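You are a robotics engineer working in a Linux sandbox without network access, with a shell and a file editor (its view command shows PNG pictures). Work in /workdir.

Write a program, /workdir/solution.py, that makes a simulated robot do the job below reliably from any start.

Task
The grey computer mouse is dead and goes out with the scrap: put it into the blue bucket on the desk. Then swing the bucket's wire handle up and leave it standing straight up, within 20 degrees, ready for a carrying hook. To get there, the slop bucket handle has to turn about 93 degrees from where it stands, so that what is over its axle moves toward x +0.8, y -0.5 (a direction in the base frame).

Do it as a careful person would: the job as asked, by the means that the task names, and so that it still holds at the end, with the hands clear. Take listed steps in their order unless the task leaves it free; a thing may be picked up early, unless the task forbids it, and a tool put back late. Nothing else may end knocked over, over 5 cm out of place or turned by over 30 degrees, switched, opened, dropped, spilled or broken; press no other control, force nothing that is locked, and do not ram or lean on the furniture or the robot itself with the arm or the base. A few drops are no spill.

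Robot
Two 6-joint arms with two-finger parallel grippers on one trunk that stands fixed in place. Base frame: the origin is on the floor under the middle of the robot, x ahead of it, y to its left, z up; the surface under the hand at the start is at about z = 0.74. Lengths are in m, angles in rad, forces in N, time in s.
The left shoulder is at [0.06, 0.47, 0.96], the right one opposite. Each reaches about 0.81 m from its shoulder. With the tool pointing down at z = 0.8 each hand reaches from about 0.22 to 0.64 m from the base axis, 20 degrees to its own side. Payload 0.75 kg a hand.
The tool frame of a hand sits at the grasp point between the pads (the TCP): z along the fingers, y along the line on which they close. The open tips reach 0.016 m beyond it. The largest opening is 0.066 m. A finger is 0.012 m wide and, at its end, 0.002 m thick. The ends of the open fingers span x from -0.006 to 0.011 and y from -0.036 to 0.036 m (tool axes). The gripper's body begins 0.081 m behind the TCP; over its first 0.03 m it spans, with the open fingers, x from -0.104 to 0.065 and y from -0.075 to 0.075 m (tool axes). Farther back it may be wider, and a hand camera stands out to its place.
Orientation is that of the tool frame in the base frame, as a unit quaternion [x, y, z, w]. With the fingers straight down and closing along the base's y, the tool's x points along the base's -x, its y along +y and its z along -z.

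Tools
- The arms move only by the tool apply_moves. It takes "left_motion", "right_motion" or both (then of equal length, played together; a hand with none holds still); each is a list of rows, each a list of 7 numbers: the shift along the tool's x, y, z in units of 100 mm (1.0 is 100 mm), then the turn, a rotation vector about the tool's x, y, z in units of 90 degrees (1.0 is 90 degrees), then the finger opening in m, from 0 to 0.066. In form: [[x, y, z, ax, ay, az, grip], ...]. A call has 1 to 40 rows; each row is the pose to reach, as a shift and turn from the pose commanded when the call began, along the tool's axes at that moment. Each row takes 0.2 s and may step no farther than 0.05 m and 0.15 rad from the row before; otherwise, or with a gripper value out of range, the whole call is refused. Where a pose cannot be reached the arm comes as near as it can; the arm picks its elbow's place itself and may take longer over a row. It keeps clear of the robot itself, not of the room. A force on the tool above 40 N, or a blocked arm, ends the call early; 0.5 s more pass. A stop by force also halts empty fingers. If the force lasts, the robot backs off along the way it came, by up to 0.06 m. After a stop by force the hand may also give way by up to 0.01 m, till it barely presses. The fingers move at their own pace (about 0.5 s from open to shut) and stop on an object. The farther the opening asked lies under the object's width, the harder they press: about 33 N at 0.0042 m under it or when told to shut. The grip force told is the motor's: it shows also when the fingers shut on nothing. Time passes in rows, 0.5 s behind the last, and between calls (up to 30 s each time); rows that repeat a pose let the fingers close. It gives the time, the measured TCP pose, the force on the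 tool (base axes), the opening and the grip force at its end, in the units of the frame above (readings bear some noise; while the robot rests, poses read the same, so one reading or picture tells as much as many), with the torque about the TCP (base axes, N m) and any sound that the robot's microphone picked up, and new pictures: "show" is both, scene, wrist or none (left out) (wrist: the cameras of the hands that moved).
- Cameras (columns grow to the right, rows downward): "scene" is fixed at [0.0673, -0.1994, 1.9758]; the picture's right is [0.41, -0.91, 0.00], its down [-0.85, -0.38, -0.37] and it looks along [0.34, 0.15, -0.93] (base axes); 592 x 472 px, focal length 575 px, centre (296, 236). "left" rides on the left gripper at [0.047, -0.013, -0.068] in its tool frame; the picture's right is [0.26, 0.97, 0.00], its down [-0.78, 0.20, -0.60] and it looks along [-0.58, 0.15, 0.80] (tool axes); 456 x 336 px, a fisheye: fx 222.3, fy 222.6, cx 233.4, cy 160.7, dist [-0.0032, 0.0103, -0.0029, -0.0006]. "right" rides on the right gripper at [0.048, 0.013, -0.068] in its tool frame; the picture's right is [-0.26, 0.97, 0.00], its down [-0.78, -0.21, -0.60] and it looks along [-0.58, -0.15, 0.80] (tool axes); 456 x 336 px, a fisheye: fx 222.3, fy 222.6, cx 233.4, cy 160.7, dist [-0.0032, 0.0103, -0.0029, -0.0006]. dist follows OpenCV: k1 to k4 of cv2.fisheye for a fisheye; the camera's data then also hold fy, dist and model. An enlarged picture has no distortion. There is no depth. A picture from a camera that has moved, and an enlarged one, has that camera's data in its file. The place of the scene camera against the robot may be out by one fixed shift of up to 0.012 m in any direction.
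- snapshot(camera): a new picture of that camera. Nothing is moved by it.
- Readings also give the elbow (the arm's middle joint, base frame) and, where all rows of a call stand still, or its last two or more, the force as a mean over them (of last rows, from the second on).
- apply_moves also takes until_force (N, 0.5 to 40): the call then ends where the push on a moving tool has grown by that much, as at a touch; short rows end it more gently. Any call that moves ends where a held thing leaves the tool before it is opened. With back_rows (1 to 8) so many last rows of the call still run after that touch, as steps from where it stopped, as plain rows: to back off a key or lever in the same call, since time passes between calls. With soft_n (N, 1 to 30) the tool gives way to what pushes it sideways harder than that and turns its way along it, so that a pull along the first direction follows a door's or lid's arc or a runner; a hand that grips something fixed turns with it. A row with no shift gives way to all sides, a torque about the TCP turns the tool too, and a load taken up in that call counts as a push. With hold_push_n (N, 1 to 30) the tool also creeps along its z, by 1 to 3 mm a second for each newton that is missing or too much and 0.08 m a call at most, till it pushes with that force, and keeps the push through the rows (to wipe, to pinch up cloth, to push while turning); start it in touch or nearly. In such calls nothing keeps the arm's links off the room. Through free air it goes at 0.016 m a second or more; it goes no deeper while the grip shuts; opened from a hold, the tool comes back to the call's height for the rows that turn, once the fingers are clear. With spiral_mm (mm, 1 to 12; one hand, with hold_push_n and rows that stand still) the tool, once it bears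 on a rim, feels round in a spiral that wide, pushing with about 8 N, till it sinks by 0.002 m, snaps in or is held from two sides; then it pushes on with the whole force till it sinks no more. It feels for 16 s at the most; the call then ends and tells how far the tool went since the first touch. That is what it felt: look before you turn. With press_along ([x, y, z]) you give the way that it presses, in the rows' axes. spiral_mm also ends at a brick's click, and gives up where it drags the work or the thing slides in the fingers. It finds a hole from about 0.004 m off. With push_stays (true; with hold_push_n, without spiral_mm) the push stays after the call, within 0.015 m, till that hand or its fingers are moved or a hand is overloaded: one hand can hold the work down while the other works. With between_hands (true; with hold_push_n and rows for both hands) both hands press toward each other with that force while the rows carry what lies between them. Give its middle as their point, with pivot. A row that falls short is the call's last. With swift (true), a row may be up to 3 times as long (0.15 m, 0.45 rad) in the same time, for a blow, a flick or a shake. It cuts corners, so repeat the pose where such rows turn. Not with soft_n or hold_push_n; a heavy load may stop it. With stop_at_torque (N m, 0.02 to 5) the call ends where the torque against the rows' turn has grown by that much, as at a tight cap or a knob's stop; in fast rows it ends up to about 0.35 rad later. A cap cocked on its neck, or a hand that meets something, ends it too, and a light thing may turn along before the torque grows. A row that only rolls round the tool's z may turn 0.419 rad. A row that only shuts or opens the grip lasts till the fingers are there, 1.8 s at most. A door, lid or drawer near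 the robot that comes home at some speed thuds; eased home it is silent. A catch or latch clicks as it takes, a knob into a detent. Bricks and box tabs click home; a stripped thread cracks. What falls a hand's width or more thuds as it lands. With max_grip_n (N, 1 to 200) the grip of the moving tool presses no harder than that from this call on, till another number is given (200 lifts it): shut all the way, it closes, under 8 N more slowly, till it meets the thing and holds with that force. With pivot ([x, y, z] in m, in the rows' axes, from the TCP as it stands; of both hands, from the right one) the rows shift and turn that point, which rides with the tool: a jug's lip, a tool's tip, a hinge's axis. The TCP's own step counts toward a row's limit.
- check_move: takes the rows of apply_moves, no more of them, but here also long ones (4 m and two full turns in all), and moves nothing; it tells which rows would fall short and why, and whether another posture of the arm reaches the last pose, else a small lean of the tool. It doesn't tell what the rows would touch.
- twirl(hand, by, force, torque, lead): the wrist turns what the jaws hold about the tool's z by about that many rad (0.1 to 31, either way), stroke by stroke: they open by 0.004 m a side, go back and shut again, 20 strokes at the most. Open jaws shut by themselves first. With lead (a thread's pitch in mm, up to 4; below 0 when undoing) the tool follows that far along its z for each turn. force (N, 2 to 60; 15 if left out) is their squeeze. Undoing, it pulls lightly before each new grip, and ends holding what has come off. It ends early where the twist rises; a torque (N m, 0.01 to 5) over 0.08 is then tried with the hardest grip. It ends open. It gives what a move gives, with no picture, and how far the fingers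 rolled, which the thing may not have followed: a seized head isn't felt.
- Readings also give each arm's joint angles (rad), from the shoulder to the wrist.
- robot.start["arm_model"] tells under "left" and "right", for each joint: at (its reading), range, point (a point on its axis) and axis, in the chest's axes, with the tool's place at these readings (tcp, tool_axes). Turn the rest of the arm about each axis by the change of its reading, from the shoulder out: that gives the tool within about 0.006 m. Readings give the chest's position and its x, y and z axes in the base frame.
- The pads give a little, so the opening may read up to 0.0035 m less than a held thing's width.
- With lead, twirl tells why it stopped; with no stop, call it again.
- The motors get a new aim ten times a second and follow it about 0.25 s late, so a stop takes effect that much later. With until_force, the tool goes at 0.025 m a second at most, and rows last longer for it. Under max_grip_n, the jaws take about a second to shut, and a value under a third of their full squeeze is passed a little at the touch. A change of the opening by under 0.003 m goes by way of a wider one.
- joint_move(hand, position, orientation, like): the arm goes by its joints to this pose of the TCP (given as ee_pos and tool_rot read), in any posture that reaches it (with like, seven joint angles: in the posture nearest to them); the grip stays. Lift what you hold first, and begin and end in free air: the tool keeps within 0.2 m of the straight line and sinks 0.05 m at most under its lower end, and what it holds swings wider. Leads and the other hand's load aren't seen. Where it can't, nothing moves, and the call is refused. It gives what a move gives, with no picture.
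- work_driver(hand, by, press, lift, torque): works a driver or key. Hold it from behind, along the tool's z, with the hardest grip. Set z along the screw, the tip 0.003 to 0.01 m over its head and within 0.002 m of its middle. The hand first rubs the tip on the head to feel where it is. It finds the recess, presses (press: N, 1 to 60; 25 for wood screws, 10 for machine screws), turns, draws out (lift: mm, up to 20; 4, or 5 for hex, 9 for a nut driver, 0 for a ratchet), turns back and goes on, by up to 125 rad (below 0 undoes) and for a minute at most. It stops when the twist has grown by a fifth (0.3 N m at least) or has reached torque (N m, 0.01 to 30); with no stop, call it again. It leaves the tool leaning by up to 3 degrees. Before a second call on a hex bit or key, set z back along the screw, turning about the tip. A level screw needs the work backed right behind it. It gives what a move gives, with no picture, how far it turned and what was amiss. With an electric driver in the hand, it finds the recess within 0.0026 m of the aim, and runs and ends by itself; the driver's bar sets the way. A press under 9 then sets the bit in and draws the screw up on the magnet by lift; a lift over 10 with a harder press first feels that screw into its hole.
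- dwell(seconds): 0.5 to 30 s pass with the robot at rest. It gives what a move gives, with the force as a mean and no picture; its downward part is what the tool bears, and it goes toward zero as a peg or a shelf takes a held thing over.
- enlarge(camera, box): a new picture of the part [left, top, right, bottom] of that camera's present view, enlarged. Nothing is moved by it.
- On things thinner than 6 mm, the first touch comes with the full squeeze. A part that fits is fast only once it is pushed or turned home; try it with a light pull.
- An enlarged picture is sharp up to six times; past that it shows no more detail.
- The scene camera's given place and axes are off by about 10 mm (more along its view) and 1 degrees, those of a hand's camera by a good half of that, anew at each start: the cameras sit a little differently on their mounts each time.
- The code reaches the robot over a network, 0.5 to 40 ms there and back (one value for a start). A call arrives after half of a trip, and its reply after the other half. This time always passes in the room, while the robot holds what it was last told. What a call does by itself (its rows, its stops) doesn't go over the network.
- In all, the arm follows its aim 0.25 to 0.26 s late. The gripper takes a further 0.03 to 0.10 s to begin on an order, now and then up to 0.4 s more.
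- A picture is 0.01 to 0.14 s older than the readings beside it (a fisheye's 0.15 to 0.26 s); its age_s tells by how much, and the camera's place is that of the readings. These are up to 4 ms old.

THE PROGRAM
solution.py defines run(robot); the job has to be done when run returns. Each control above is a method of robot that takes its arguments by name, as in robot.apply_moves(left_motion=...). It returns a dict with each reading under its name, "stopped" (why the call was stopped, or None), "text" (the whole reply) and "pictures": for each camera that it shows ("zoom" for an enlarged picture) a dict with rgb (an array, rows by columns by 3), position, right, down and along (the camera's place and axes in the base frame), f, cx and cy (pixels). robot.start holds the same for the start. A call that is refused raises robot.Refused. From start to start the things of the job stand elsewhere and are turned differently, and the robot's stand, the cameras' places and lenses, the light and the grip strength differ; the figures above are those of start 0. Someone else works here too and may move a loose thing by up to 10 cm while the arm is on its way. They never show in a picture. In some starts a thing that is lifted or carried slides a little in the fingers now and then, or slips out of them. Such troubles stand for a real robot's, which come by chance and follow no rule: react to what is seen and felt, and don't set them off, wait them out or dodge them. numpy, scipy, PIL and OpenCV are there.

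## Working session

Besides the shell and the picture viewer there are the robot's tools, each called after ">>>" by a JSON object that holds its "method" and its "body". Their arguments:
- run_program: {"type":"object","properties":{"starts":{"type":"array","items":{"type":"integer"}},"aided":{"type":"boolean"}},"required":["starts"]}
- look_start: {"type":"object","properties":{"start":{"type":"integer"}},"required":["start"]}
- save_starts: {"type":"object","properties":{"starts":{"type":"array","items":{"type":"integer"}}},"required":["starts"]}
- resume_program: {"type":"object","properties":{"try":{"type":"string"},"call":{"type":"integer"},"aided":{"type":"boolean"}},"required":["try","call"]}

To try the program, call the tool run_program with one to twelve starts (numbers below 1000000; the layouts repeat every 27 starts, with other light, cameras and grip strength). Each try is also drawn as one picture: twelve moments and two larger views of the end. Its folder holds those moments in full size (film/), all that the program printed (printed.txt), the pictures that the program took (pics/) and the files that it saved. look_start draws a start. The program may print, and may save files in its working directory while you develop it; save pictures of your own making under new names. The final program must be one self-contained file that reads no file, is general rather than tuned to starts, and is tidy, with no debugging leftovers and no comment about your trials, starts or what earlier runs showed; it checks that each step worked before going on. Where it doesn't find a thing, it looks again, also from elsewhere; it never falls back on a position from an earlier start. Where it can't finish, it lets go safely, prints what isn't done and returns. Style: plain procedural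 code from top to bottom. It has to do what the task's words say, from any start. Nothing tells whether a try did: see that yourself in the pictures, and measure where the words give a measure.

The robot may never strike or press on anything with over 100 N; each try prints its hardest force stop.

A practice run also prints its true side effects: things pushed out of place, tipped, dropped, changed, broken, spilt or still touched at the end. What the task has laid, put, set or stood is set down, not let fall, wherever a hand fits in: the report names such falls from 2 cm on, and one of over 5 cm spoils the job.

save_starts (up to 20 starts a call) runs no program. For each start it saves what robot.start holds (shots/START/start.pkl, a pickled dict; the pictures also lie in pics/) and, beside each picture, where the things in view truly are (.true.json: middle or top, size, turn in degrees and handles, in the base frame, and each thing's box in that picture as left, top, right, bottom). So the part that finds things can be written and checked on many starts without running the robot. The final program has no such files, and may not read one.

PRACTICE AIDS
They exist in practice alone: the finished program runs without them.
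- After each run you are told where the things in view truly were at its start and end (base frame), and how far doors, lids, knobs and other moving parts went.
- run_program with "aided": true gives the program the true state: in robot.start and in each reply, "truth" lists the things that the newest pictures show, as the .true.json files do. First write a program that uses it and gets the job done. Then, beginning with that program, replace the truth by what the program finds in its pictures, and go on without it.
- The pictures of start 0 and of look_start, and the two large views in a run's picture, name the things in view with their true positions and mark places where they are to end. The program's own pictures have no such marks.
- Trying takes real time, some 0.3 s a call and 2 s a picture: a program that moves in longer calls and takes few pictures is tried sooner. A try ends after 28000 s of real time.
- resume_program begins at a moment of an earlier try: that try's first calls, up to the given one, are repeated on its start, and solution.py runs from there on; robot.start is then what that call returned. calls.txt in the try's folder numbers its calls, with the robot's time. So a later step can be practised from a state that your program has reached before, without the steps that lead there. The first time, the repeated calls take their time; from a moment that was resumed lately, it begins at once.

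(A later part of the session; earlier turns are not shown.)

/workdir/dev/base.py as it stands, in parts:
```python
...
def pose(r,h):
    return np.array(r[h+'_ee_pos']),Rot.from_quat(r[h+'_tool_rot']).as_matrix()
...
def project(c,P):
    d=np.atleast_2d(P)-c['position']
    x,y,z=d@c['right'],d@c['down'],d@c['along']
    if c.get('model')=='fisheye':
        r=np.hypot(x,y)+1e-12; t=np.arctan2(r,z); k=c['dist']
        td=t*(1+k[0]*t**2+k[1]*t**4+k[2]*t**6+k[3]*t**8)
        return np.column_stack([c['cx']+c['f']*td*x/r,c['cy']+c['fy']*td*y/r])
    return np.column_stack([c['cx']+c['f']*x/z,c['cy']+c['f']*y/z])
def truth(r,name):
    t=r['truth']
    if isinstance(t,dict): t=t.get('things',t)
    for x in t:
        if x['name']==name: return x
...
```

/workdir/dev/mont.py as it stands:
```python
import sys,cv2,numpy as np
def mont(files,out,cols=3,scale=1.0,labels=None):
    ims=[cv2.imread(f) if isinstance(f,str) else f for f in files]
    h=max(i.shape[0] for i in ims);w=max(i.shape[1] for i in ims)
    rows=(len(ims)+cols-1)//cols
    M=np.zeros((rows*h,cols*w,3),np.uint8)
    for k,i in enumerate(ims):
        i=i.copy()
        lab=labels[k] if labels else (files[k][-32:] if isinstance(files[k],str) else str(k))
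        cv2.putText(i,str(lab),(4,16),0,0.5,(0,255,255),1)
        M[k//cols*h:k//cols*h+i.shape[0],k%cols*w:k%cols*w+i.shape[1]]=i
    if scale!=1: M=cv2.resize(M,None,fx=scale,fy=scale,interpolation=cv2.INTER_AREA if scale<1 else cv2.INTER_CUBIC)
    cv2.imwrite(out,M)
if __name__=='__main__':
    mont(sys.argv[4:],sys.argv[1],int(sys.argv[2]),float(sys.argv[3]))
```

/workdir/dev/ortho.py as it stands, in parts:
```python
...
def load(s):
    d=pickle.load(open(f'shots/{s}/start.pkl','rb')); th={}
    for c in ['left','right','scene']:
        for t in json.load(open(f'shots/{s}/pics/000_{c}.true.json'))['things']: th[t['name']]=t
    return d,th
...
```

>>> {"method": "run_program", "body": {"starts": [15], "aided": true}}

```text
start 15: the program ran to its end; ended at 100 s after 102 calls; force stops 1, the hardest at 40 N; side effects: none; picture: runs/006_start15/film.png
truly, at the start (base frame, m): grey mouse middle [0.481, -0.302, 0.762], turned -118.0 degrees; slop bucket middle [0.443, 0.152, 0.872], turned -96.0 degrees; slop bucket handle middle [0.311, 0.166, 0.978], turned to 93.0 degrees (shut 93.0, open -93.0); grey headphones middle [0.52, -0.585, 1.121], turned -90.0 degrees; computer music button middle [0.376, 0.569, 0.788], slid to -0.0 (shut 0.0, open 0.003); white memory card middle [0.29, 0.51, 0.759], turned -90.0 degrees; green memory card middle [0.27, 0.51, 0.759], turned -90.0 degrees; inkjet scanner output flap middle [0.573, -0.402, 1.446], turned to -0.0 degrees (shut 0.0, open 62.0); blue memory card middle [0.21, 0.51, 0.759], turned -90.0 degrees; memory card rack middle [0.25, 0.51, 0.747], turned -90.0 degrees; computer middle [0.45, 0.61, 0.785], turned -90.0 degrees
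truly, at the end (base frame, m): grey mouse middle [0.502, -0.311, 0.762], turned -124.0 degrees; slop bucket middle [0.443, 0.152, 0.872], turned -96.0 degrees; slop bucket handle middle [0.311, 0.166, 0.978], turned to 93.0 degrees (shut 93.0, open -93.0); mouse mat middle [0.414, -0.201, 0.741], turned 179.0 degrees; remote control pod middle [0.636, -0.525, 0.848], turned -110.0 degrees; mirror desk clock middle [0.682, -0.516, 0.76], turned -90.0 degrees; computer music button middle [0.376, 0.569, 0.788], slid to -0.0 (shut 0.0, open 0.003); white memory card middle [0.29, 0.51, 0.759], turned -90.0 degrees; green memory card middle [0.27, 0.51, 0.759], turned -90.0 degrees; blue memory card middle [0.21, 0.51, 0.759], turned -90.0 degrees; grey headphones middle [0.52, -0.585, 1.121], turned -90.0 degrees; memory card rack middle [0.25, 0.51, 0.747], turned -90.0 degrees; computer middle [0.45, 0.61, 0.785], turned -90.0 degrees
truly, parts that move: slop bucket handle turns from 93 (shut) to -93 (open) degrees: 93 at the start, 93 to 93 on the way, 93 at the end; computer music button slides from 0 (shut) to 3 (open) mm: -0 at the start, -0 to -0 on the way, -0 at the end; inkjet scanner output flap turns from 0 (shut) to 62 (open) degrees: -0 at the start, -0 to -0 on the way, -0 at the end; channel one fader slides from 0 (shut) to 55 (open) mm: -0 at the start, -0 to -0 on the way, -0 at the end
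```

```bash
cd /workdir; grep -E 'RES|STOP' runs/006_start15/printed.txt; P=runs/006_start15/pics; python3 dev/mont.py dev/m1.png 4 0.9 $(ls $P/*right.png | sed -n '2,4p;6,8p;12p;16p;20p;24p;26p;28p')
```

```text
RES 0.045 0.766 tcp [ 0.5242 -0.3198  0.7668] w 0.0413 0.0413 25.9 [([0.481, -0.302, 0.762], -118.0, 0), ([0.481, -0.302, 0.763], -117.0, 1), ([0.471, -0.305, 0.789], -117.0, 3)]
RES 0.035 0.766 tcp [ 0.5145 -0.3141  0.7656] w 0.0498 0.0498 25.4 [([0.48, -0.302, 0.762], -117.0, 0), ([0.48, -0.3, 0.762], -116.0, 0), ([0.469, -0.304, 0.791], -116.0, 3)]
RES 0.025 0.766 tcp [ 0.5032 -0.3097  0.7659] w 0.0523 0.0523 25.3 [([0.478, -0.302, 0.762], -116.0, 0), ([0.475, -0.298, 0.762], -120.0, 0), ([0.466, -0.302, 0.789], -120.0, 2)]
RES 0.035 0.78 tcp [ 0.508  -0.313   0.7798] w 0.0413 0.0413 25.3 [([0.476, -0.298, 0.762], -120.0, 0), ([0.476, -0.298, 0.762], -120.0, 0), ([0.466, -0.302, 0.79], -121.0, 3)]
RES 0.02 0.78 tcp [ 0.4943 -0.3057  0.7802] w 0.0454 0.0431 25.9 [([0.475, -0.298, 0.762], -121.0, 0), ([0.475, -0.298, 0.762], -121.0, 0), ([0.464, -0.302, 0.787], -121.0, 3)]
STOPPED stopped in row 4 (right hand): the force on the tool passed its limit at 40 N (the readings are from after the stop); the commanded pose is now the measured one
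RES 0.0 0.777 tcp [ 0.4786 -0.2942  0.7786] w 0.0487 0.042 24.9 [([0.474, -0.298, 0.762], -121.0, 0), ([0.475, -0.296, 0.762], -120.0, 0), ([0.464, -0.3, 0.783], -121.0, 2)]
RES -0.035 0.766 tcp [ 0.4493 -0.2723  0.7652] w 0.0 0.0 20.5 [([0.478, -0.295, 0.762], -122.0, 0), ([0.502, -0.311, 0.762], -124.0, 0), ([0.502, -0.311, 0.762], -124.0, 0)]
```

View /workdir/dev/m1.png

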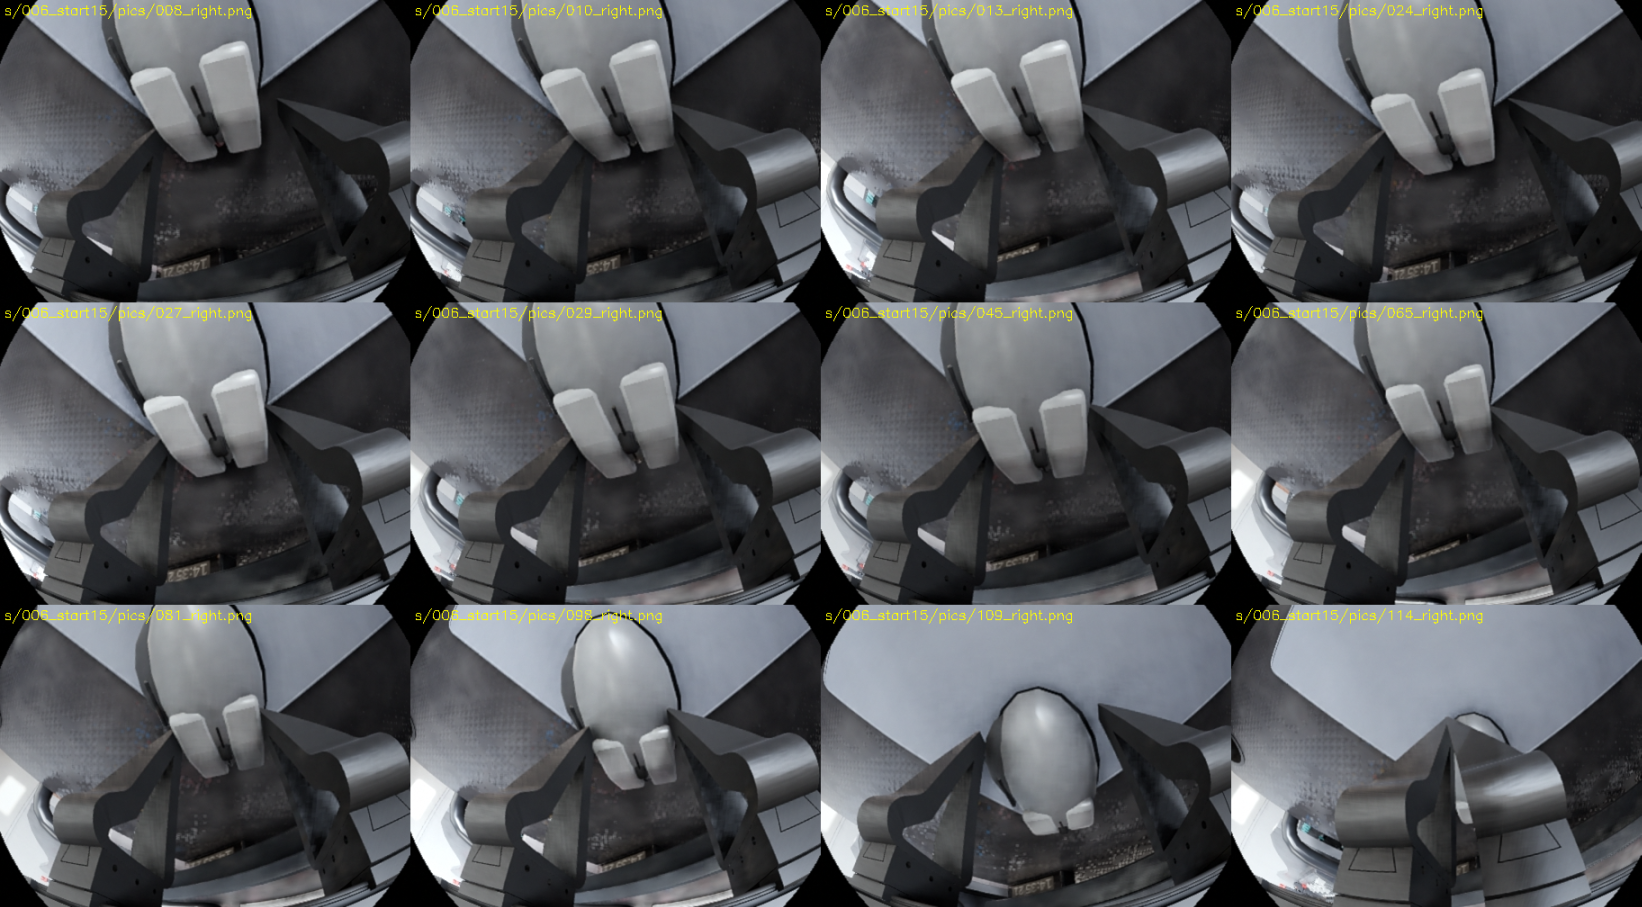

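```bash
cd /workdir
mkdir -p dev/parts; cat > dev/parts/10_head.py <<'E'
import numpy as np
import cv2
from scipy.optimize import least_squares
from scipy.spatial.transform import Rotation

UP = np.array([0.0, 0.0, 1.0])
OPEN = 0.066


class Unfinished(Exception):
    """A step could not be done."""


# ---------------------------------------------------------------- geometry

def unit(v):
    v = np.asarray(v, float)
    return v / (np.linalg.norm(v, axis=-1, keepdims=True) + 1e-12)


def wrap(angle):
    return (angle + np.pi) % (2 * np.pi) - np.pi


def heading(angle):
    """The level direction(s) of these bearings."""
    return np.stack([np.cos(angle), np.sin(angle), np.zeros_like(angle, float)], -1)


def turn(axis, angle):
    """Rotation matrices about x, y or z (axis 0, 1 or 2)."""
    i, j = (axis + 1) % 3, (axis + 2) % 3
    m = np.zeros(np.shape(angle) + (3, 3))
    m[..., axis, axis] = 1
    m[..., i, i] = m[..., j, j] = np.cos(angle)
    m[..., j, i] = np.sin(angle)
    m[..., i, j] = -m[..., j, i]
    return m


def spin(vector):
    return Rotation.from_rotvec(vector).as_matrix()


def rotvec(matrix):
    return Rotation.from_matrix(matrix).as_rotvec()


def tool_axes(along, closing):
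    """The tool's axes for fingers that point `along` and close as nearly along `closing` as they can."""
    z = unit(along)
    y = unit(closing - z * np.sum(z * closing, -1, keepdims=True))
    return np.stack([np.cross(y, z), y, np.broadcast_to(z, y.shape)], -1)


# ---------------------------------------------------------------- kinematics

SHOULDER = {"left": np.array([0.06, 0.47, 0.96]), "right": np.array([0.06, -0.47, 0.96])}
JOINT_SIGN = {"left": np.array([-1, 1, 1, -1, 1, -1]), "right": np.ones(6)}
JOINT_LOW = np.array([-3.054, -1.815, 0.035, -3.054, -1.832, -3.054])
JOINT_HIGH = np.array([3.054, 1.221, 3.106, 3.054, 2.199, 3.054])
UPPER_ARM = np.array([0.05955, 0.0, 0.3])
FOREARM = 0.3
HAND = 0.19974
TOOL_IN_WRIST = turn(1, np.pi / 2)


def links(hand, q):
    """Origin and axes of upper arm, forearm, lower forearm, wrist and tool at the postures q."""
    upper = turn(2, q[..., 0]) @ turn(1, q[..., 1])
    fore = upper @ turn(1, q[..., 2] - np.pi / 2)
    lower = fore @ turn(0, q[..., 3])
    wrist = lower @ turn(1, q[..., 4])
    tool = wrist @ turn(0, q[..., 5]) @ TOOL_IN_WRIST
    elbow = SHOULDER[hand] + upper @ UPPER_ARM
    centre = elbow + fore[..., 0] * FOREARM
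    return [(np.broadcast_to(SHOULDER[hand], elbow.shape), upper), (elbow, fore), (centre, lower),
            (centre, wrist), (centre + tool[..., 2] * HAND, tool)]


def tool_pose(hand, q):
    return links(hand, q)[-1]


def posture(hand, position, axes, flipped=False):
    """Joint angles (elbow up) for tool poses; NaN where a pose is out of reach."""
    w = position - axes[..., 2] * HAND - SHOULDER[hand]
    a, d = np.linalg.norm(UPPER_ARM), np.linalg.norm(w, axis=-1)
    rise = np.arctan2(w[..., 2], np.hypot(w[..., 0], w[..., 1]))
    at_shoulder = np.arccos(np.clip((a * a + d * d - FOREARM ** 2) / (2 * a * d), -1, 1))
    dip = np.arccos(np.clip((FOREARM ** 2 + d * d - a * a) / (2 * FOREARM * d), -1, 1)) - rise
    waist = np.arctan2(w[..., 1], w[..., 0])
    shoulder = np.arctan2(UPPER_ARM[2], UPPER_ARM[0]) - rise - at_shoulder
    m = np.swapaxes(turn(2, waist) @ turn(1, dip), -1, -2) @ axes @ TOOL_IN_WRIST.T
    half = np.where(flipped, np.pi, 0.0)
    q = np.stack([waist, shoulder, dip - shoulder + np.pi / 2,
                  wrap(np.arctan2(m[..., 1, 0], -m[..., 2, 0]) + half),
                  np.arccos(np.clip(m[..., 0, 0], -1, 1)) * np.cos(half),
                  wrap(np.arctan2(m[..., 0, 1], m[..., 0, 2]) + half)], -1)
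    return np.where((d < a + FOREARM)[..., None], q, np.nan)


def posture_near(hand, position, axes, near):
    """Of the two wrist postures for a pose, the one that continues from `near`."""
    both = [near + wrap(posture(hand, position, axes, flipped) - near) for flipped in (False, True)]
    first = np.abs(both[0] - near).sum(-1) <= np.abs(both[1] - near).sum(-1)
    return np.where(first[..., None], *both)


def joint_room(q):
    """How far (rad) the postures are from the nearest joint limit or the stretched arm."""
    room = np.minimum(np.minimum(q - JOINT_LOW, JOINT_HIGH - q).min(-1), q[..., 2] - 0.3)
    return np.nan_to_num(room, nan=-1.0)


def straight(hand, q, position, axes, step=0.01):
    """Postures that take the tool from posture q along a straight line to a pose."""
    p0, r0 = tool_pose(hand, q)
    twist = rotvec(axes @ r0.T)
    n = int(max(np.linalg.norm(position - p0) / step, np.linalg.norm(twist) / (5 * step))) + 1
    path = []
    for t in np.arange(1, n + 1) / n:
        q = posture_near(hand, p0 + t * (position - p0), spin(t * twist) @ r0, q)
        path.append(q)
    return np.array(path)


E
cat > dev/parts/30_motion.py <<'E'
# ---------------------------------------------------------------- moving the arms

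def new_arm(robot, hand):
    """What is known of one arm: its readings, its commanded pose and how far its joints trail."""
    arm = {"robot": robot, "hand": hand, "grip": OPEN, "load": None, "lift_lag": 0.085}
    note(arm, robot.start)
    arm["aim"], arm["lead"] = arm["pose"], np.zeros(6)
    return arm


def note(arm, reply):
    hand = arm["hand"]
    arm["pose"] = np.array(reply[hand + "_ee_pos"]), Rotation.from_quat(reply[hand + "_tool_rot"]).as_matrix()
    arm["q"] = np.delete(np.array(reply[hand + "_joint angles"]), 2) * JOINT_SIGN[hand]
    arm["width"] = reply[hand + "_grip_width"]
    arm["force"] = np.array(reply[hand + "_contact_force"])


def lever(hand, q):
    """How far the wrist stands out from the shoulder; the shoulder's friction grows with it."""
    return np.linalg.norm((links(hand, q)[3][0] - SHOULDER[hand])[..., :2], axis=-1)


def resample(hand, path, step):
    """The path as rows of even pace, with a gentle beginning and end."""
    t = np.linspace(0, len(path) - 1, 20 * len(path))
    fine = np.column_stack([np.interp(t, np.arange(len(path)), joint) for joint in path.T])
    p, r = tool_pose(hand, fine)
    twist = np.linalg.norm(rotvec(r[1:] @ np.swapaxes(r[:-1], 1, 2)), axis=1)
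    cost = np.max([np.linalg.norm(np.diff(p, axis=0), axis=1) / step, twist / min(0.1, 6 * step),
                   np.abs(np.diff(fine, axis=0)).max(1) / 0.12], axis=0)
    run = np.r_[0, np.cumsum(cost)]
    pace = np.r_[0.5, np.ones(max(0, int(np.ceil(run[-1] - 1.3)))), 0.55, 0.25]
    marks = np.cumsum(pace) / pace.sum() * run[-1]
    return np.column_stack([np.interp(marks, run, joint) for joint in fine.T])


def send(arm, positions, axes, **options):
    """Play tool poses as rows. Tells whether they ran without a stop."""
    for k in range(0, len(positions), 40):
        (p0, r0), p, r = arm["aim"], positions[k:k + 40], axes[k:k + 40]
        rows = np.column_stack([(p - p0) @ r0 * 10, rotvec(r0.T @ r) / (np.pi / 2), np.full(len(p), arm["grip"])])
        reply = arm["robot"].apply_moves(**{arm["hand"] + "_motion": rows.tolist()}, **options)
        note(arm, reply)
        arm["aim"] = p[-1], r[-1]
        if reply["stopped"]:
            arm["aim"], arm["lead"] = arm["pose"], np.zeros(6)
            return False
    return True


def drive(arm, path, step=0.03, **options):
    """Follow postures; the command leads each joint by what friction holds it back."""
    hand, start = arm["hand"], arm["q"]
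    goals = resample(hand, np.vstack([start, path]), step)
    friction = np.array([0.003, 0.003, 0.006, 0.004, 0.004, 0.005])
    commands, turned_at, lead = [], start.copy(), arm["lead"]
    wanted = lead.copy()
    for goal in np.vstack([goals, goals[-1]]):
        moving = np.abs(goal - turned_at) > 0.003
        full = friction * np.sign(goal - turned_at)
        if full[1] < 0:
            full[1] = -arm["lift_lag"] * lever(hand, goal)
        wanted[moving], turned_at[moving] = full[moving], goal[moving]
        lead = lead + np.clip(wanted - lead, -0.018, 0.018)
        commands.append(goal + lead)
    arm["lead"] = lead
    if not send(arm, *tool_pose(hand, np.array(commands)), **options):
        return False
    arm["lead"] = commands[-1] - arm["q"]
    if np.abs(arm["lead"]).max() > 0.12:
        return repose(arm, goals[-1])
    if goals[-1, 1] - goals[-3, 1] < -0.01 and lever(hand, goals[-1]) > 0.25:
        arm["lift_lag"] += 0.5 * (np.clip(-arm["lead"][1] / lever(hand, goals[-1]), 0.03, 0.14) - arm["lift_lag"])
    return True


def repose(arm, q):
    """Go to a posture by the joints, when the wrist has ended up turned another way than planned."""
    hand = arm["hand"]
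    p, r = tool_pose(hand, q)
    try:
        reply = arm["robot"].joint_move(hand=hand, position=p.tolist(), orientation=Rotation.from_matrix(r).as_quat().tolist(),
                                        like=np.insert(q * JOINT_SIGN[hand], 2, 0.0).tolist())
    except arm["robot"].Refused:
        arm["aim"], arm["lead"] = arm["pose"], np.zeros(6)
        return False
    note(arm, reply)
    arm["aim"], arm["lead"] = (arm["pose"], np.zeros(6)) if reply["stopped"] else ((p, r), np.clip(q - arm["q"], -0.06, 0.06))
    return not reply["stopped"]


def glide(arm, position, axes, step=0.02, exact=False, **options):
    """Move the tool in a straight line; with `exact`, correct until the readings are there."""
    for _ in range(3 if exact else 1):
        path = straight(arm["hand"], arm["q"], position, axes)
        if joint_room(path).min() < 0.02 or not drive(arm, path, step, **options):
            return False
        if np.linalg.norm(arm["pose"][0] - position) < 0.003:
            break
    return True


def fingers(arm, opening, rows=4, **options):
    """Open or shut the fingers with the arm at rest."""
    arm["grip"] = opening
    p, r = arm["aim"]
    return send(arm, np.tile(p, (rows, 1)), np.tile(r, (rows, 1, 1)), **options)


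E
cat > dev/spy.py <<'E'

import pickle as _pk, sys as _sys, time as _time
class Spy:
    def __init__(s,robot):
        s.r=robot; s.start=robot.start; s.Refused=robot.Refused; s.n=0; s.last=robot.start; s.f=open('log.pkl','wb'); s.t=open('trace.txt','w')
        _pk.dump((0,'start',{},robot.start,''),s.f); s.truth={t['name']:t for t in robot.start.get('truth',[])}
    def say(s,*a):
        with np.printoptions(precision=3,suppress=True,linewidth=200): print(*a,file=s.t,flush=True)
    def __getattr__(s,name):
        fn=getattr(s.r,name)
        def call(**kw):
            st=[];f=_sys._getframe(1)
            while f and f.f_code.co_name!='run': st.append(f.f_code.co_name); f=f.f_back
            st='>'.join(st[::-1]); s.n+=1
            try: r=fn(**kw)
            except s.Refused as e:
                s.say(s.n,st,'REFUSED',e); raise
            for t in r.get('truth',[]) or []: s.truth[t['name']]=t
            _pk.dump((s.n,name,kw,r,st),s.f); s.f.flush()
            h=kw.get('hand') or ('left' if 'left_motion' in kw else 'right' if 'right_motion' in kw else None)
            if h:
                extra=[l for l in r['text'].split('\n') if not l.startswith(('time_s','left_','right_','chest','left joints allow','right joints allow'))]
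                s.say('#%d'%s.n,r['time_s'],st,h,len(kw.get(h+'_motion',[])),r[h+'_ee_pos'],'F',r[h+'_contact_force'],'w',r[h+'_grip_width'],('!! '+' | '.join(extra)) if extra else '')
            else: s.say('#%d'%s.n,st,name,kw.get('camera',''))
            return r
        return call
_run=run
def run(robot):
    global SPY,dbg
    SPY=Spy(robot); dbg=SPY.say
    _run(SPY)
E
cat > dev/p5.py <<'E'
def snap(arm,box=None):
    r=arm['robot'].snapshot(camera=arm['hand'])
    if box: arm['robot'].enlarge(camera=arm['hand'],box=box)
def run(robot):
    L,R=new_arm(robot,'left'),new_arm(robot,'right')
    def to(a,p,ax,**kw):
        q=posture_near(a['hand'],np.array(p),ax,a['q']); q=wrap(q); dbg('q',q,joint_room(q)); drive(a,[q],**kw); dbg('err',(a['pose'][0]-p)*1000,a['q']-q,a['lift_lag'])
    to(R,[0.36,-0.12,1.12],tool_axes([0.1,1,-0.55],np.array([-1.,0,0])))
    to(L,[0.38,0.15,1.08],tool_axes([0,0,-1],np.array([0,1.,0]))); snap(R,[110,30,370,290])
    to(L,[0.38,0.15,1.08],tool_axes([0,0,-1],np.array([1.,0,0]))); snap(R,[110,30,370,290])
    to(L,[0.38,0.15,1.08],tool_axes([0,0,-1],np.array([-1.,0.1,0]))); snap(R,[110,30,370,290])
    to(L,[0.5,0.47,1.05],tool_axes([0,0,-1],np.array([0,1.,0]))); snap(R,[150,60,370,280])
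    H=robot.truth['slop bucket handle']
    g=np.array(H['handles'][0]); c=np.array(H['pivot']); u=unit((g-c)*[1,1,0]); t=np.cross([0,0,1],u)
    def at(a,out=0,tilt=None):
        rad=u*np.cos(a)+UP*np.sin(a); b=0.25+0.55*a
        z=-(u*np.cos(b)+UP*np.sin(b)); y=-u*np.sin(b)+UP*np.cos(b)
        z=unit(z-0.3*t)
        return c+rad*0.146-z*(0.004+out),tool_axes(z,y)
    to(L,[0.38,0.4,1.05],tool_axes([0,0,-1],np.array([0,1.,0])))
    to(L,*at(-0.05,0.07)); snap(L)
    fingers(L,0.045)
    glide(L,*at(-0.05,0.03),exact=True); snap(L)
    glide(L,*at(-0.05,0.0),step=0.01,exact=True); snap(L)
    def state(tag):
        robot.snapshot(camera='scene'); dbg('STATE',tag,robot.truth['slop bucket handle']['now'],[robot.truth['slop bucket'][k] for k in ('centre','yaw','tilt')])
    def sweep(a0,a1):
        q=L['q'];P=[]
        for a in np.linspace(a0,a1,10): q=posture_near('left',*at(a),q);P.append(q)
        drive(L,P,step=0.008)
    state('in')
    sweep(-0.05,0.5); state('30'); snap(L)
    sweep(0.5,0.35); state('back');  snap(L)
    sweep(0.35,1.0); state('57')
    sweep(1.0,0.85); state('back')
    sweep(0.85,1.63); state('up'); snap(L)
    fingers(L,0.066); glide(L,*at(1.6,0.08)); state('out'); snap(L); snap(R,[110,30,370,290])
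    robot.dwell(seconds=20); state('later')
E
cat dev/parts/10_head.py dev/parts/30_motion.py dev/p5.py dev/spy.py > solution.py
```

```text
(no output)
```

>>> {"method": "run_program", "body": {"starts": [2], "aided": true}}

```text
start 2: the program ran to its end; ended at 87 s after 45 calls; force stops 0; side effects: none; picture: runs/007_start2/film.png
truly, at the start (base frame, m): grey mouse middle [0.542, -0.302, 0.762], turned -118.0 degrees; slop bucket middle [0.46, 0.124, 0.872], turned -166.0 degrees; slop bucket handle middle [0.429, 0.253, 0.978], turned to 93.0 degrees (shut 93.0, open -93.0); grey headphones middle [0.52, -0.585, 1.121], turned -90.0 degrees; computer music button middle [0.376, 0.569, 0.788], slid to -0.0 (shut 0.0, open 0.003); white memory card middle [0.29, 0.51, 0.759], turned -90.0 degrees; blue memory card middle [0.21, 0.51, 0.759], turned -90.0 degrees; memory card rack middle [0.25, 0.51, 0.747], turned -90.0 degrees; computer middle [0.45, 0.61, 0.785], turned -90.0 degrees
truly, at the end (base frame, m): grey mouse middle [0.542, -0.302, 0.762], turned -118.0 degrees; slop bucket middle [0.46, 0.126, 0.872], turned 176.0 degrees; slop bucket handle middle [0.468, 0.259, 0.978], turned to 93.0 degrees (shut 93.0, open -93.0); mouse mat middle [0.475, -0.2, 0.741], turned -180.0 degrees; notebook middle [0.77, 0.3, 1.366], turned -90.0 degrees
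truly, parts that move: slop bucket handle turns from 93 (shut) to -93 (open) degrees: 93 at the start, 66.5 to 93 on the way, 93 at the end; computer music button slides from 0 (shut) to 3 (open) mm: -0 at the start, -0 to -0 on the way, -0 at the end; computer backup button slides from 0 (shut) to 3 (open) mm: -0 at the start, -0 to -0 on the way, -0 at the end; computer write button slides from 0 (shut) to 3 (open) mm: -0 at the start, -0 to -0 on the way, -0 at the end
```

```bash
cd /workdir; grep -v -E 'snapshot|enlarge' runs/007_start2/trace.txt | cut -c1-220; P=runs/007_start2/pics; python3 dev/mont.py dev/m1.png 4 0.9 $(ls $P/*zoom.png | head -4) $(ls $P/*left.png | sed -n '2,9p')
```

```text
q [ 0.556 -0.076  1.807  1.061  0.922 -1.43 ] 1.277440569239496
#1 4.9 to>drive>send right 22 [0.3601, -0.1203, 1.1191] F [1.9, -1.2, 5.6] w 0.0659 
err [ 0.1 -0.3 -0.9] [ 0.001 -0.001  0.001 -0.007 -0.006 -0.001] 0.085
q [-0.785  0.348  1.029  0.     1.765 -0.785] 0.4337076749054063
#2 8.5 to>drive>send left 15 [0.379, 0.1493, 1.0782] F [-15.6, 16.2, -10.3] w 0.0659 
err [-1.  -0.7 -1.8] [-0.006  0.006 -0.006  0.005  0.01  -0.006] 0.085
q [-0.785  0.348  1.029  0.     1.765  0.785] 0.4337076749054063
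#5 12.8 to>drive>send left 19 [0.3794, 0.1498, 1.0802] F [6.8, -7.8, -0.2] w 0.0659 
err [-0.6 -0.2  0.2] [-0.002 -0.001 -0.001  0.003  0.003 -0.   ] 0.085
q [-0.785  0.348  1.029  0.     1.765 -2.257] 0.4337076749054063
#8 20.2 to>drive>send left 34 [0.3793, 0.1507, 1.0814] F [9.8, -8.8, 3.6] w 0.0659 
err [-0.7  0.7  1.4] [-0.002 -0.004  0.002  0.003  0.001 -0.005] 0.085
q [0.    0.282 1.229 0.    1.631 0.   ] 0.5678628012935674
#11 25.2 to>drive>send left 22 [0.4996, 0.4691, 1.054] F [17.8, -0.8, 6.0] w 0.0659 
err [-0.4 -0.9  4. ] [ 0.002 -0.004 -0.007 -0.009  0.006  0.009] 0.085
q [-0.215 -0.104  1.725  0.     1.521 -0.215] 0.6776737086327529
#14 27.4 to>drive>send left 8 [0.3811, 0.4013, 1.053] F [16.1, -2.5, 7.9] w 0.0659 
err [1.1 1.3 3. ] [ 0.    -0.002 -0.008  0.005  0.006  0.   ] 0.08270220974397559
q [ 0.11  -0.083  2.519 -1.764  1.131 -2.215] 0.5866391249872152
#15 35.7 to>drive>send left 39 [0.3886, 0.3283, 0.9942] F [4.2, -0.5, 5.1] w 0.0659 
err [0.687 0.685 0.856] [ 0.002 -0.003 -0.004  0.006 -0.    -0.002] 0.08270220974397559
#17 37.3 fingers>send left 4 [0.3884, 0.3283, 0.9938] F [1.9, 0.6, 4.5] w 0.045 
#18 38.8 glide>drive>send left 5 [0.4075, 0.2937, 0.9857] F [-12.4, 3.0, 2.1] w 0.045 
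#20 40.5 glide>drive>send left 6 [0.4235, 0.2688, 0.9808] F [-12.2, 4.3, 4.0] w 0.0454 
STATE in 93.0 [[0.464, 0.117, 0.872], -167.0, 0]
#23 43.9 sweep>drive>send left 14 [0.4256, 0.2521, 1.0532] F [0.2, 3.4, -9.5] w 0.0452 
STATE 30 68.9 [[0.465, 0.116, 0.872], -167.0, 0]
#26 45.9 sweep>drive>send left 7 [0.4261, 0.2611, 1.0372] F [0.7, -2.3, 6.2] w 0.0452 
STATE back 75.0 [[0.465, 0.116, 0.872], -167.0, 0]
#29 47.5 sweep>drive>send left 15 [0.4268, 0.2481, 1.0592] F [0.2, 2.1, -8.4] w 0.0452 !! left hand out of reach, approached as far as the arm can: row 5 (row 5: joint 6 at its end (1 is at the shoulder); short by 0.006 
#30 52.5 sweep>drive>repose left 0 [0.4406, 0.2013, 1.0885] F [-0.9, -0.6, -10.3] w 0.0449 
STATE 57 93.0 [[0.46, 0.126, 0.872], 176.0, 0]
#32 54.9 sweep>drive>send left 9 [0.4353, 0.2194, 1.0932] F [14.5, -6.5, 5.6] w 0.0449 
STATE back 93.0 [[0.46, 0.126, 0.872], 176.0, 0]
#34 58.2 sweep>drive>send left 18 [0.4565, 0.1402, 1.1262] F [-14.7, 13.0, -12.5] w 0.0449 !! left hand out of reach, approached as far as the arm can: row 14 (row 14: joint 4 at its end (1 is at the shoulder); short by 
#35 62.3 sweep>drive>repose left 0 [0.4602, 0.1158, 1.1261] F [-18.1, 15.4, -13.4] w 0.0449 
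STATE up 93.0 [[0.46, 0.126, 0.872], 176.0, 0]
#38 63.9 fingers>send left 4 [0.4603, 0.1158, 1.1262] F [-9.6, 7.3, -5.7] w 0.0662 
#39 66.0 glide>drive>send left 8 [0.4294, 0.1474, 1.1994] F [-1.8, 0.9, -10.8] w 0.0662 
STATE out 93.0 [[0.46, 0.126, 0.872], 176.0, 0]
#44  dwell 
STATE later 93.0 [[0.46, 0.126, 0.872], 176.0, 0]
```

View /workdir/dev/m1.png

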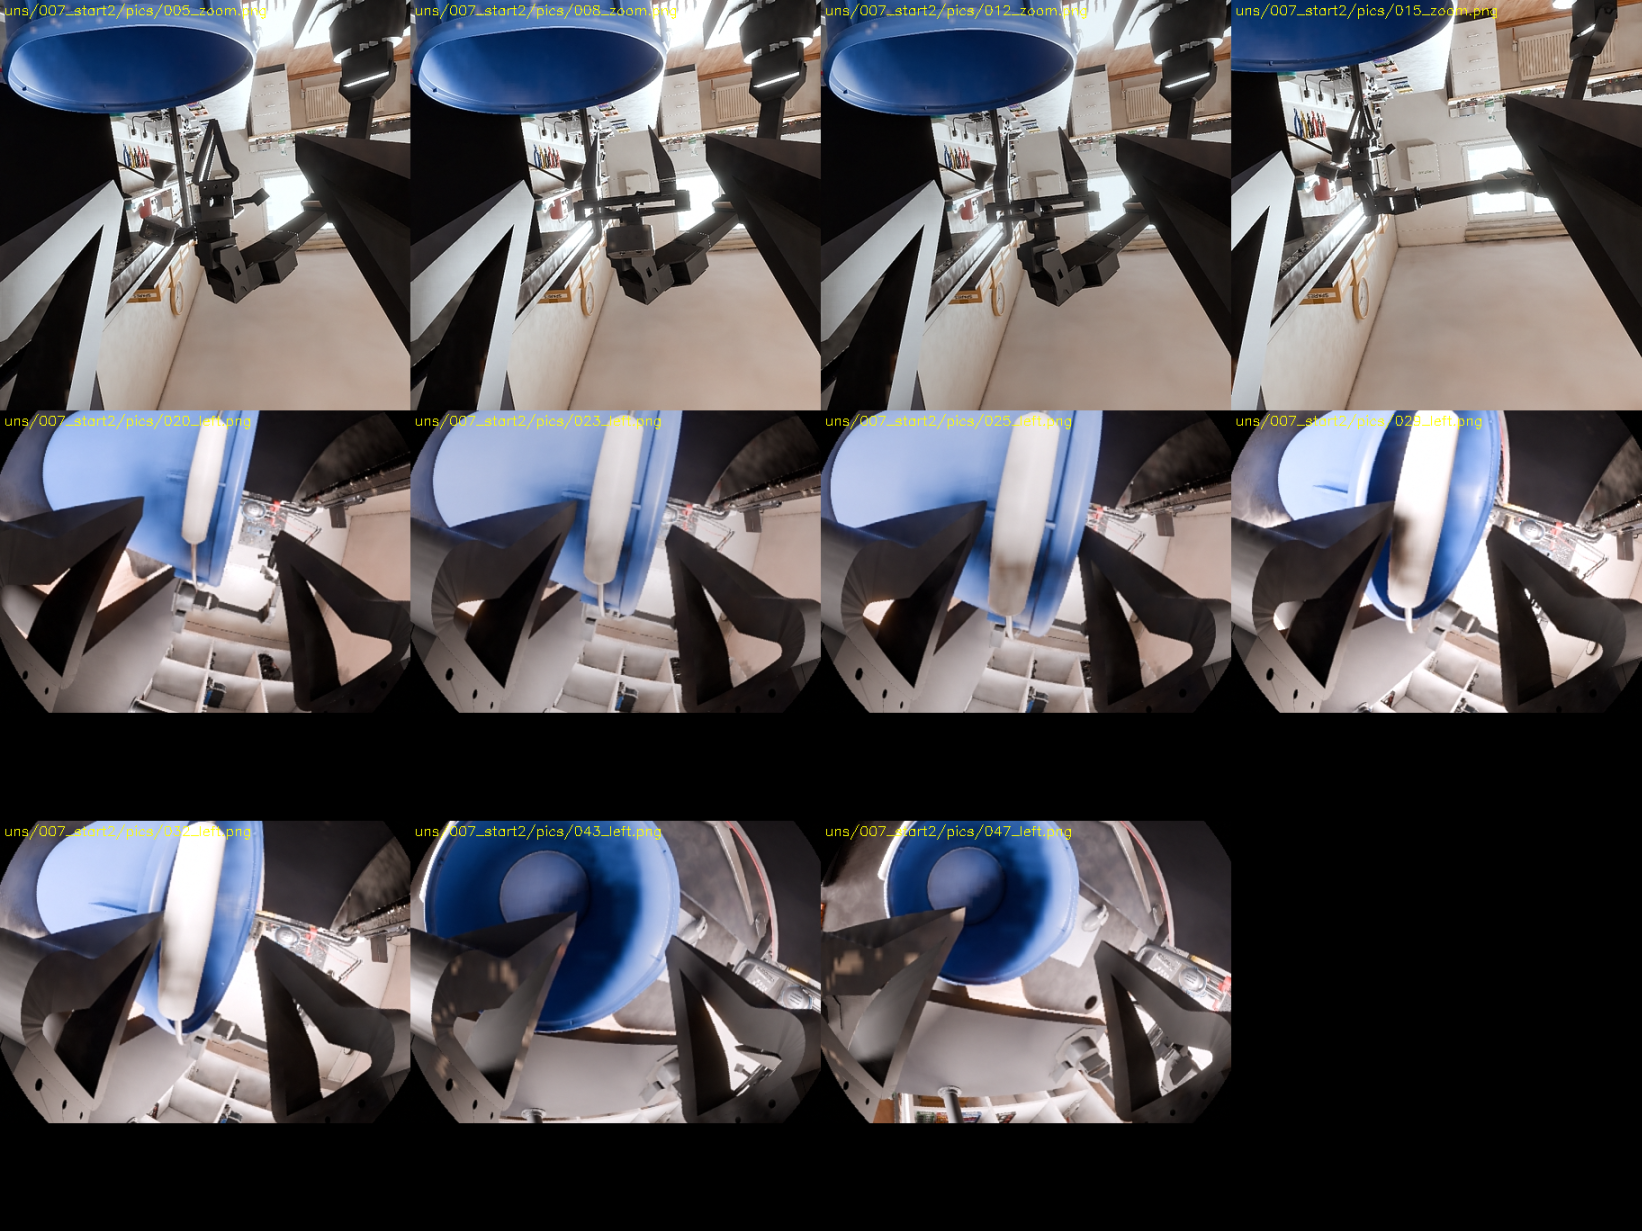

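```bash
cd /workdir; cat > dev/lg.py <<'E'
import pickle,glob
def loadlog(run):
    if isinstance(run,int) or str(run).isdigit(): run=glob.glob('/workdir/runs/%03d_*'%int(run))[0]
    f=open(run+'/log.pkl','rb'); out=[]
    while True:
        try: out.append(pickle.load(f))
        except EOFError: return out
E
python3 - <<'E'
import sys; sys.path.insert(0,'dev')
from base import *
from lg import loadlog
from mont import mont
L=loadlog(7); ims=[]
for n,name,kw,r,st in L:
    if 'left_ee_pos' in r: last=r
    if name=='enlarge' and len(ims)<4:
        c=r['pictures']['zoom']; p,R=pose(last,'left')
        res=0.0007 if len(ims)<3 else 0.001
        xs=np.arange(-0.14,0.14,res) if len(ims)<3 else np.arange(-0.55,0.14,res)
        X,Z=np.meshgrid(xs,np.arange(0.28 if len(ims)<3 else 0.35,-0.04 if len(ims)<3 else -0.12,-res))
        uv=project(c,np.stack([X+p[0],X*0+p[1],Z+p[2]],-1).reshape(-1,3)).reshape(*X.shape,2).astype(np.float32)
        im=cv2.remap(np.ascontiguousarray(c['rgb'][...,::-1]),uv[...,0],uv[...,1],cv2.INTER_CUBIC); im=(255*(im/255)**0.55).astype(np.uint8)
        for x in np.arange(-0.55,0.15,0.05):
            for z in np.arange(-0.1,0.36,0.05): cv2.drawMarker(im,(int((x-xs[0])/res),int((Z[0,0]-z)/res)),(0,255,0) if abs(x)+abs(z)>0.01 else (0,0,255),0,6)
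        ims.append(im)
h=min(i.shape[0] for i in ims)
cv2.imwrite('dev/m1.png',np.hstack([ims[k][:h] for k in (0,1,3)]))
E
python3 - <<'E'
s=open('/workdir/dev/p5.py').read()
a=s.index("    to(L,[0.38,0.15,1.08]"); b=s.index("    H=robot")
s=s[:a]+s[b:]
s=s.replace("tool_axes(z,y)","tool_axes(z,-y)").replace("z=unit(z-0.3*t)","z=unit(z-0.4*t)").replace("(0.004+out)","(0.006+out)")
a=s.index("    state('in')")
s=s[:a]+'''    state('in')
    sweep(-0.05,0.95); state('54'); snap(L)
    sweep(0.95,0.8); state('back')
    sweep(0.8,1.2); state('69')
    sweep(1.2,1.05); state('back')
    sweep(1.05,1.4); state('80')
    sweep(1.4,1.25); state('back')
    sweep(1.25,1.55); state('89')
    sweep(1.55,1.42); state('back')
    sweep(1.42,1.66); state('up'); snap(L)
    fingers(L,0.066); glide(L,*at(1.6,0.08)); state('out'); snap(L); snap(R,[110,30,370,290])
    robot.dwell(seconds=20); state('later')
'''
open('/workdir/dev/p6.py','w').write(s)
E
cat dev/parts/10_head.py dev/parts/30_motion.py dev/p6.py dev/spy.py > solution.py
```

```text
(no output)
```

View /workdir/dev/m1.png

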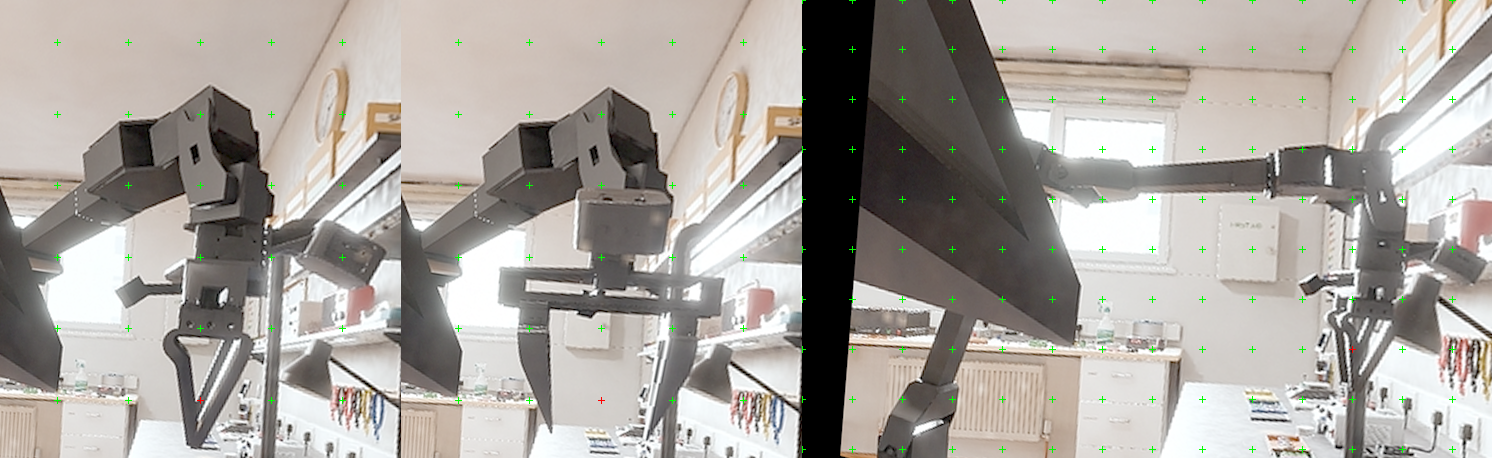

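>>> {"method": "run_program", "body": {"starts": [2], "aided": true}}

```text
start 2: the program ran to its end; ended at 63 s after 38 calls; force stops 0; side effects: none; picture: runs/008_start2/film.png
truly, at the start (base frame, m): grey mouse middle [0.542, -0.302, 0.762], turned -118.0 degrees; slop bucket middle [0.46, 0.124, 0.872], turned -166.0 degrees; slop bucket handle middle [0.429, 0.253, 0.978], turned to 93.0 degrees (shut 93.0, open -93.0); grey headphones middle [0.52, -0.585, 1.121], turned -90.0 degrees; computer music button middle [0.376, 0.569, 0.788], slid to -0.0 (shut 0.0, open 0.003); white memory card middle [0.29, 0.51, 0.759], turned -90.0 degrees; blue memory card middle [0.21, 0.51, 0.759], turned -90.0 degrees; memory card rack middle [0.25, 0.51, 0.747], turned -90.0 degrees; computer middle [0.45, 0.61, 0.785], turned -90.0 degrees
truly, at the end (base frame, m): grey mouse middle [0.542, -0.302, 0.762], turned -118.0 degrees; slop bucket middle [0.465, 0.114, 0.872], turned -167.0 degrees; slop bucket handle middle [0.462, 0.129, 1.117], turned to 6.7 degrees (shut 93.0, open -93.0); mouse mat middle [0.475, -0.2, 0.741], turned -180.0 degrees; notebook middle [0.77, 0.3, 1.366], turned -90.0 degrees
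truly, parts that move: slop bucket handle turns from 93 (shut) to -93 (open) degrees: 93 at the start, 6.7 to 93 on the way, 6.7 at the end; computer music button slides from 0 (shut) to 3 (open) mm: -0 at the start, -0 to -0 on the way, -0 at the end; computer backup button slides from 0 (shut) to 3 (open) mm: -0 at the start, -0 to -0 on the way, -0 at the end; computer write button slides from 0 (shut) to 3 (open) mm: -0 at the start, -0 to -0 on the way, -0 at the end
```

```bash
cd /workdir; grep -v -E 'snapshot|enlarge' runs/008_start2/trace.txt | tail -28| cut -c1-160
```

```text
err [0.773 0.55  3.326] [ 0.004 -0.006 -0.007  0.011  0.002 -0.008] 0.085
#5 13.4 fingers>send left 4 [0.382, 0.3266, 0.9962] F [11.1, 2.5, -3.8] w 0.0451 
#6 14.9 glide>drive>send left 5 [0.4025, 0.2949, 0.9854] F [-12.3, 3.0, 1.9] w 0.0451 
#8 16.6 glide>drive>send left 6 [0.4217, 0.2711, 0.9807] F [-13.4, 5.8, 3.4] w 0.0455 
STATE in 93.0 [[0.464, 0.117, 0.872], -167.0, 0]
#11 21.6 sweep>drive>send left 22 [0.435, 0.2101, 1.1044] F [-11.7, 8.3, -9.7] w 0.0451 
STATE 54 45.9 [[0.465, 0.114, 0.872], -167.0, 0]
#14 23.4 sweep>drive>send left 6 [0.4325, 0.2269, 1.0929] F [13.8, -6.4, 5.4] w 0.0451 
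STATE back 53.0 [[0.465, 0.114, 0.872], -167.0, 0]
#16 26.1 sweep>drive>send left 11 [0.4433, 0.1805, 1.1225] F [-13.2, 9.7, -10.5] w 0.0451 
STATE 69 32.8 [[0.465, 0.114, 0.872], -167.0, 0]
#18 27.9 sweep>drive>send left 6 [0.4394, 0.1985, 1.1154] F [14.3, -8.5, 6.9] w 0.0451 
STATE back 39.8 [[0.465, 0.114, 0.872], -167.0, 0]
#20 30.5 sweep>drive>send left 10 [0.4506, 0.1512, 1.1309] F [-13.3, 11.4, -13.0] w 0.0449 
STATE 80 21.4 [[0.465, 0.114, 0.872], -167.0, 0]
#22 32.2 sweep>drive>send left 6 [0.4457, 0.172, 1.1284] F [14.5, -11.2, 8.5] w 0.0449 
STATE back 28.5 [[0.465, 0.114, 0.872], -167.0, 0]
#24 34.7 sweep>drive>send left 9 [0.4565, 0.1288, 1.133] F [-14.6, 13.9, -13.5] w 0.0449 
STATE 89 12.8 [[0.465, 0.114, 0.872], -167.0, 0]
#26 36.5 sweep>drive>send left 6 [0.4511, 0.1469, 1.1343] F [15.2, -14.1, 10.9] w 0.0449 
STATE back 19.0 [[0.465, 0.114, 0.872], -167.0, 0]
#28 38.6 sweep>drive>send left 8 [0.4596, 0.1129, 1.1321] F [-16.7, 16.4, -14.4] w 0.0449 
STATE up 6.9 [[0.465, 0.114, 0.872], -167.0, 0]
#31 40.2 fingers>send left 4 [0.4598, 0.1124, 1.1323] F [-12.5, 13.8, -12.6] w 0.0661 
#32 42.3 glide>drive>send left 8 [0.4208, 0.1446, 1.2025] F [-0.8, 0.4, -10.3] w 0.0661 
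STATE out 6.7 [[0.465, 0.114, 0.872], -167.0, 0]
#37  dwell 
STATE later 6.7 [[0.465, 0.114, 0.872], -167.0, 0]
```

```bash
cd /workdir
cat > dev/p7.py <<'E'
def run(robot):
    R=new_arm(robot,'right')
    t=robot.truth['grey mouse']
    tilt={0.481:40,0.48:62}[t['centre'][0]]
    def state(tag):
        robot.snapshot(camera='right'); dbg('STATE',tag,[robot.truth['grey mouse'][k] for k in ('centre','yaw','tilt','foot_top_z')],R['pose'][0])
    m=np.array(t['centre']); f=heading(np.radians(t['yaw']+90)); side=np.cross(UP,f)
    ax=tool_axes(-UP,side); p=m+f*0.042+side*0.004; p[2]=0.77
    drive(R,[posture('right',np.array([0.4,-0.33,0.95]),ax)])
    glide(R,p+UP*0.05,ax); glide(R,p,ax,exact=True); fingers(R,0); state('held')
    glide(R,p+UP*0.04,ax)
    S=turn(2,2.6); f=S@f; side=S@side; ax=S@ax
    p2=np.array([0.42,-0.25,0.90])
    glide(R,p2,ax)
    a=np.radians(tilt); ax2=spin(-side*a)@ax
    dbg(glide(R,p2,ax2)); state('tilted')
    z=robot.truth['grey mouse']['foot_top_z'][0]
    p2[2]-=z-0.741
    glide(R,p2,ax2,step=0.008); state('down')
    fingers(R,0.066); state('released')
    glide(R,p2+UP*0.06,ax2)
E
cat dev/parts/10_head.py dev/parts/30_motion.py dev/p7.py dev/spy.py > solution.py
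```

```text
(no output)
```

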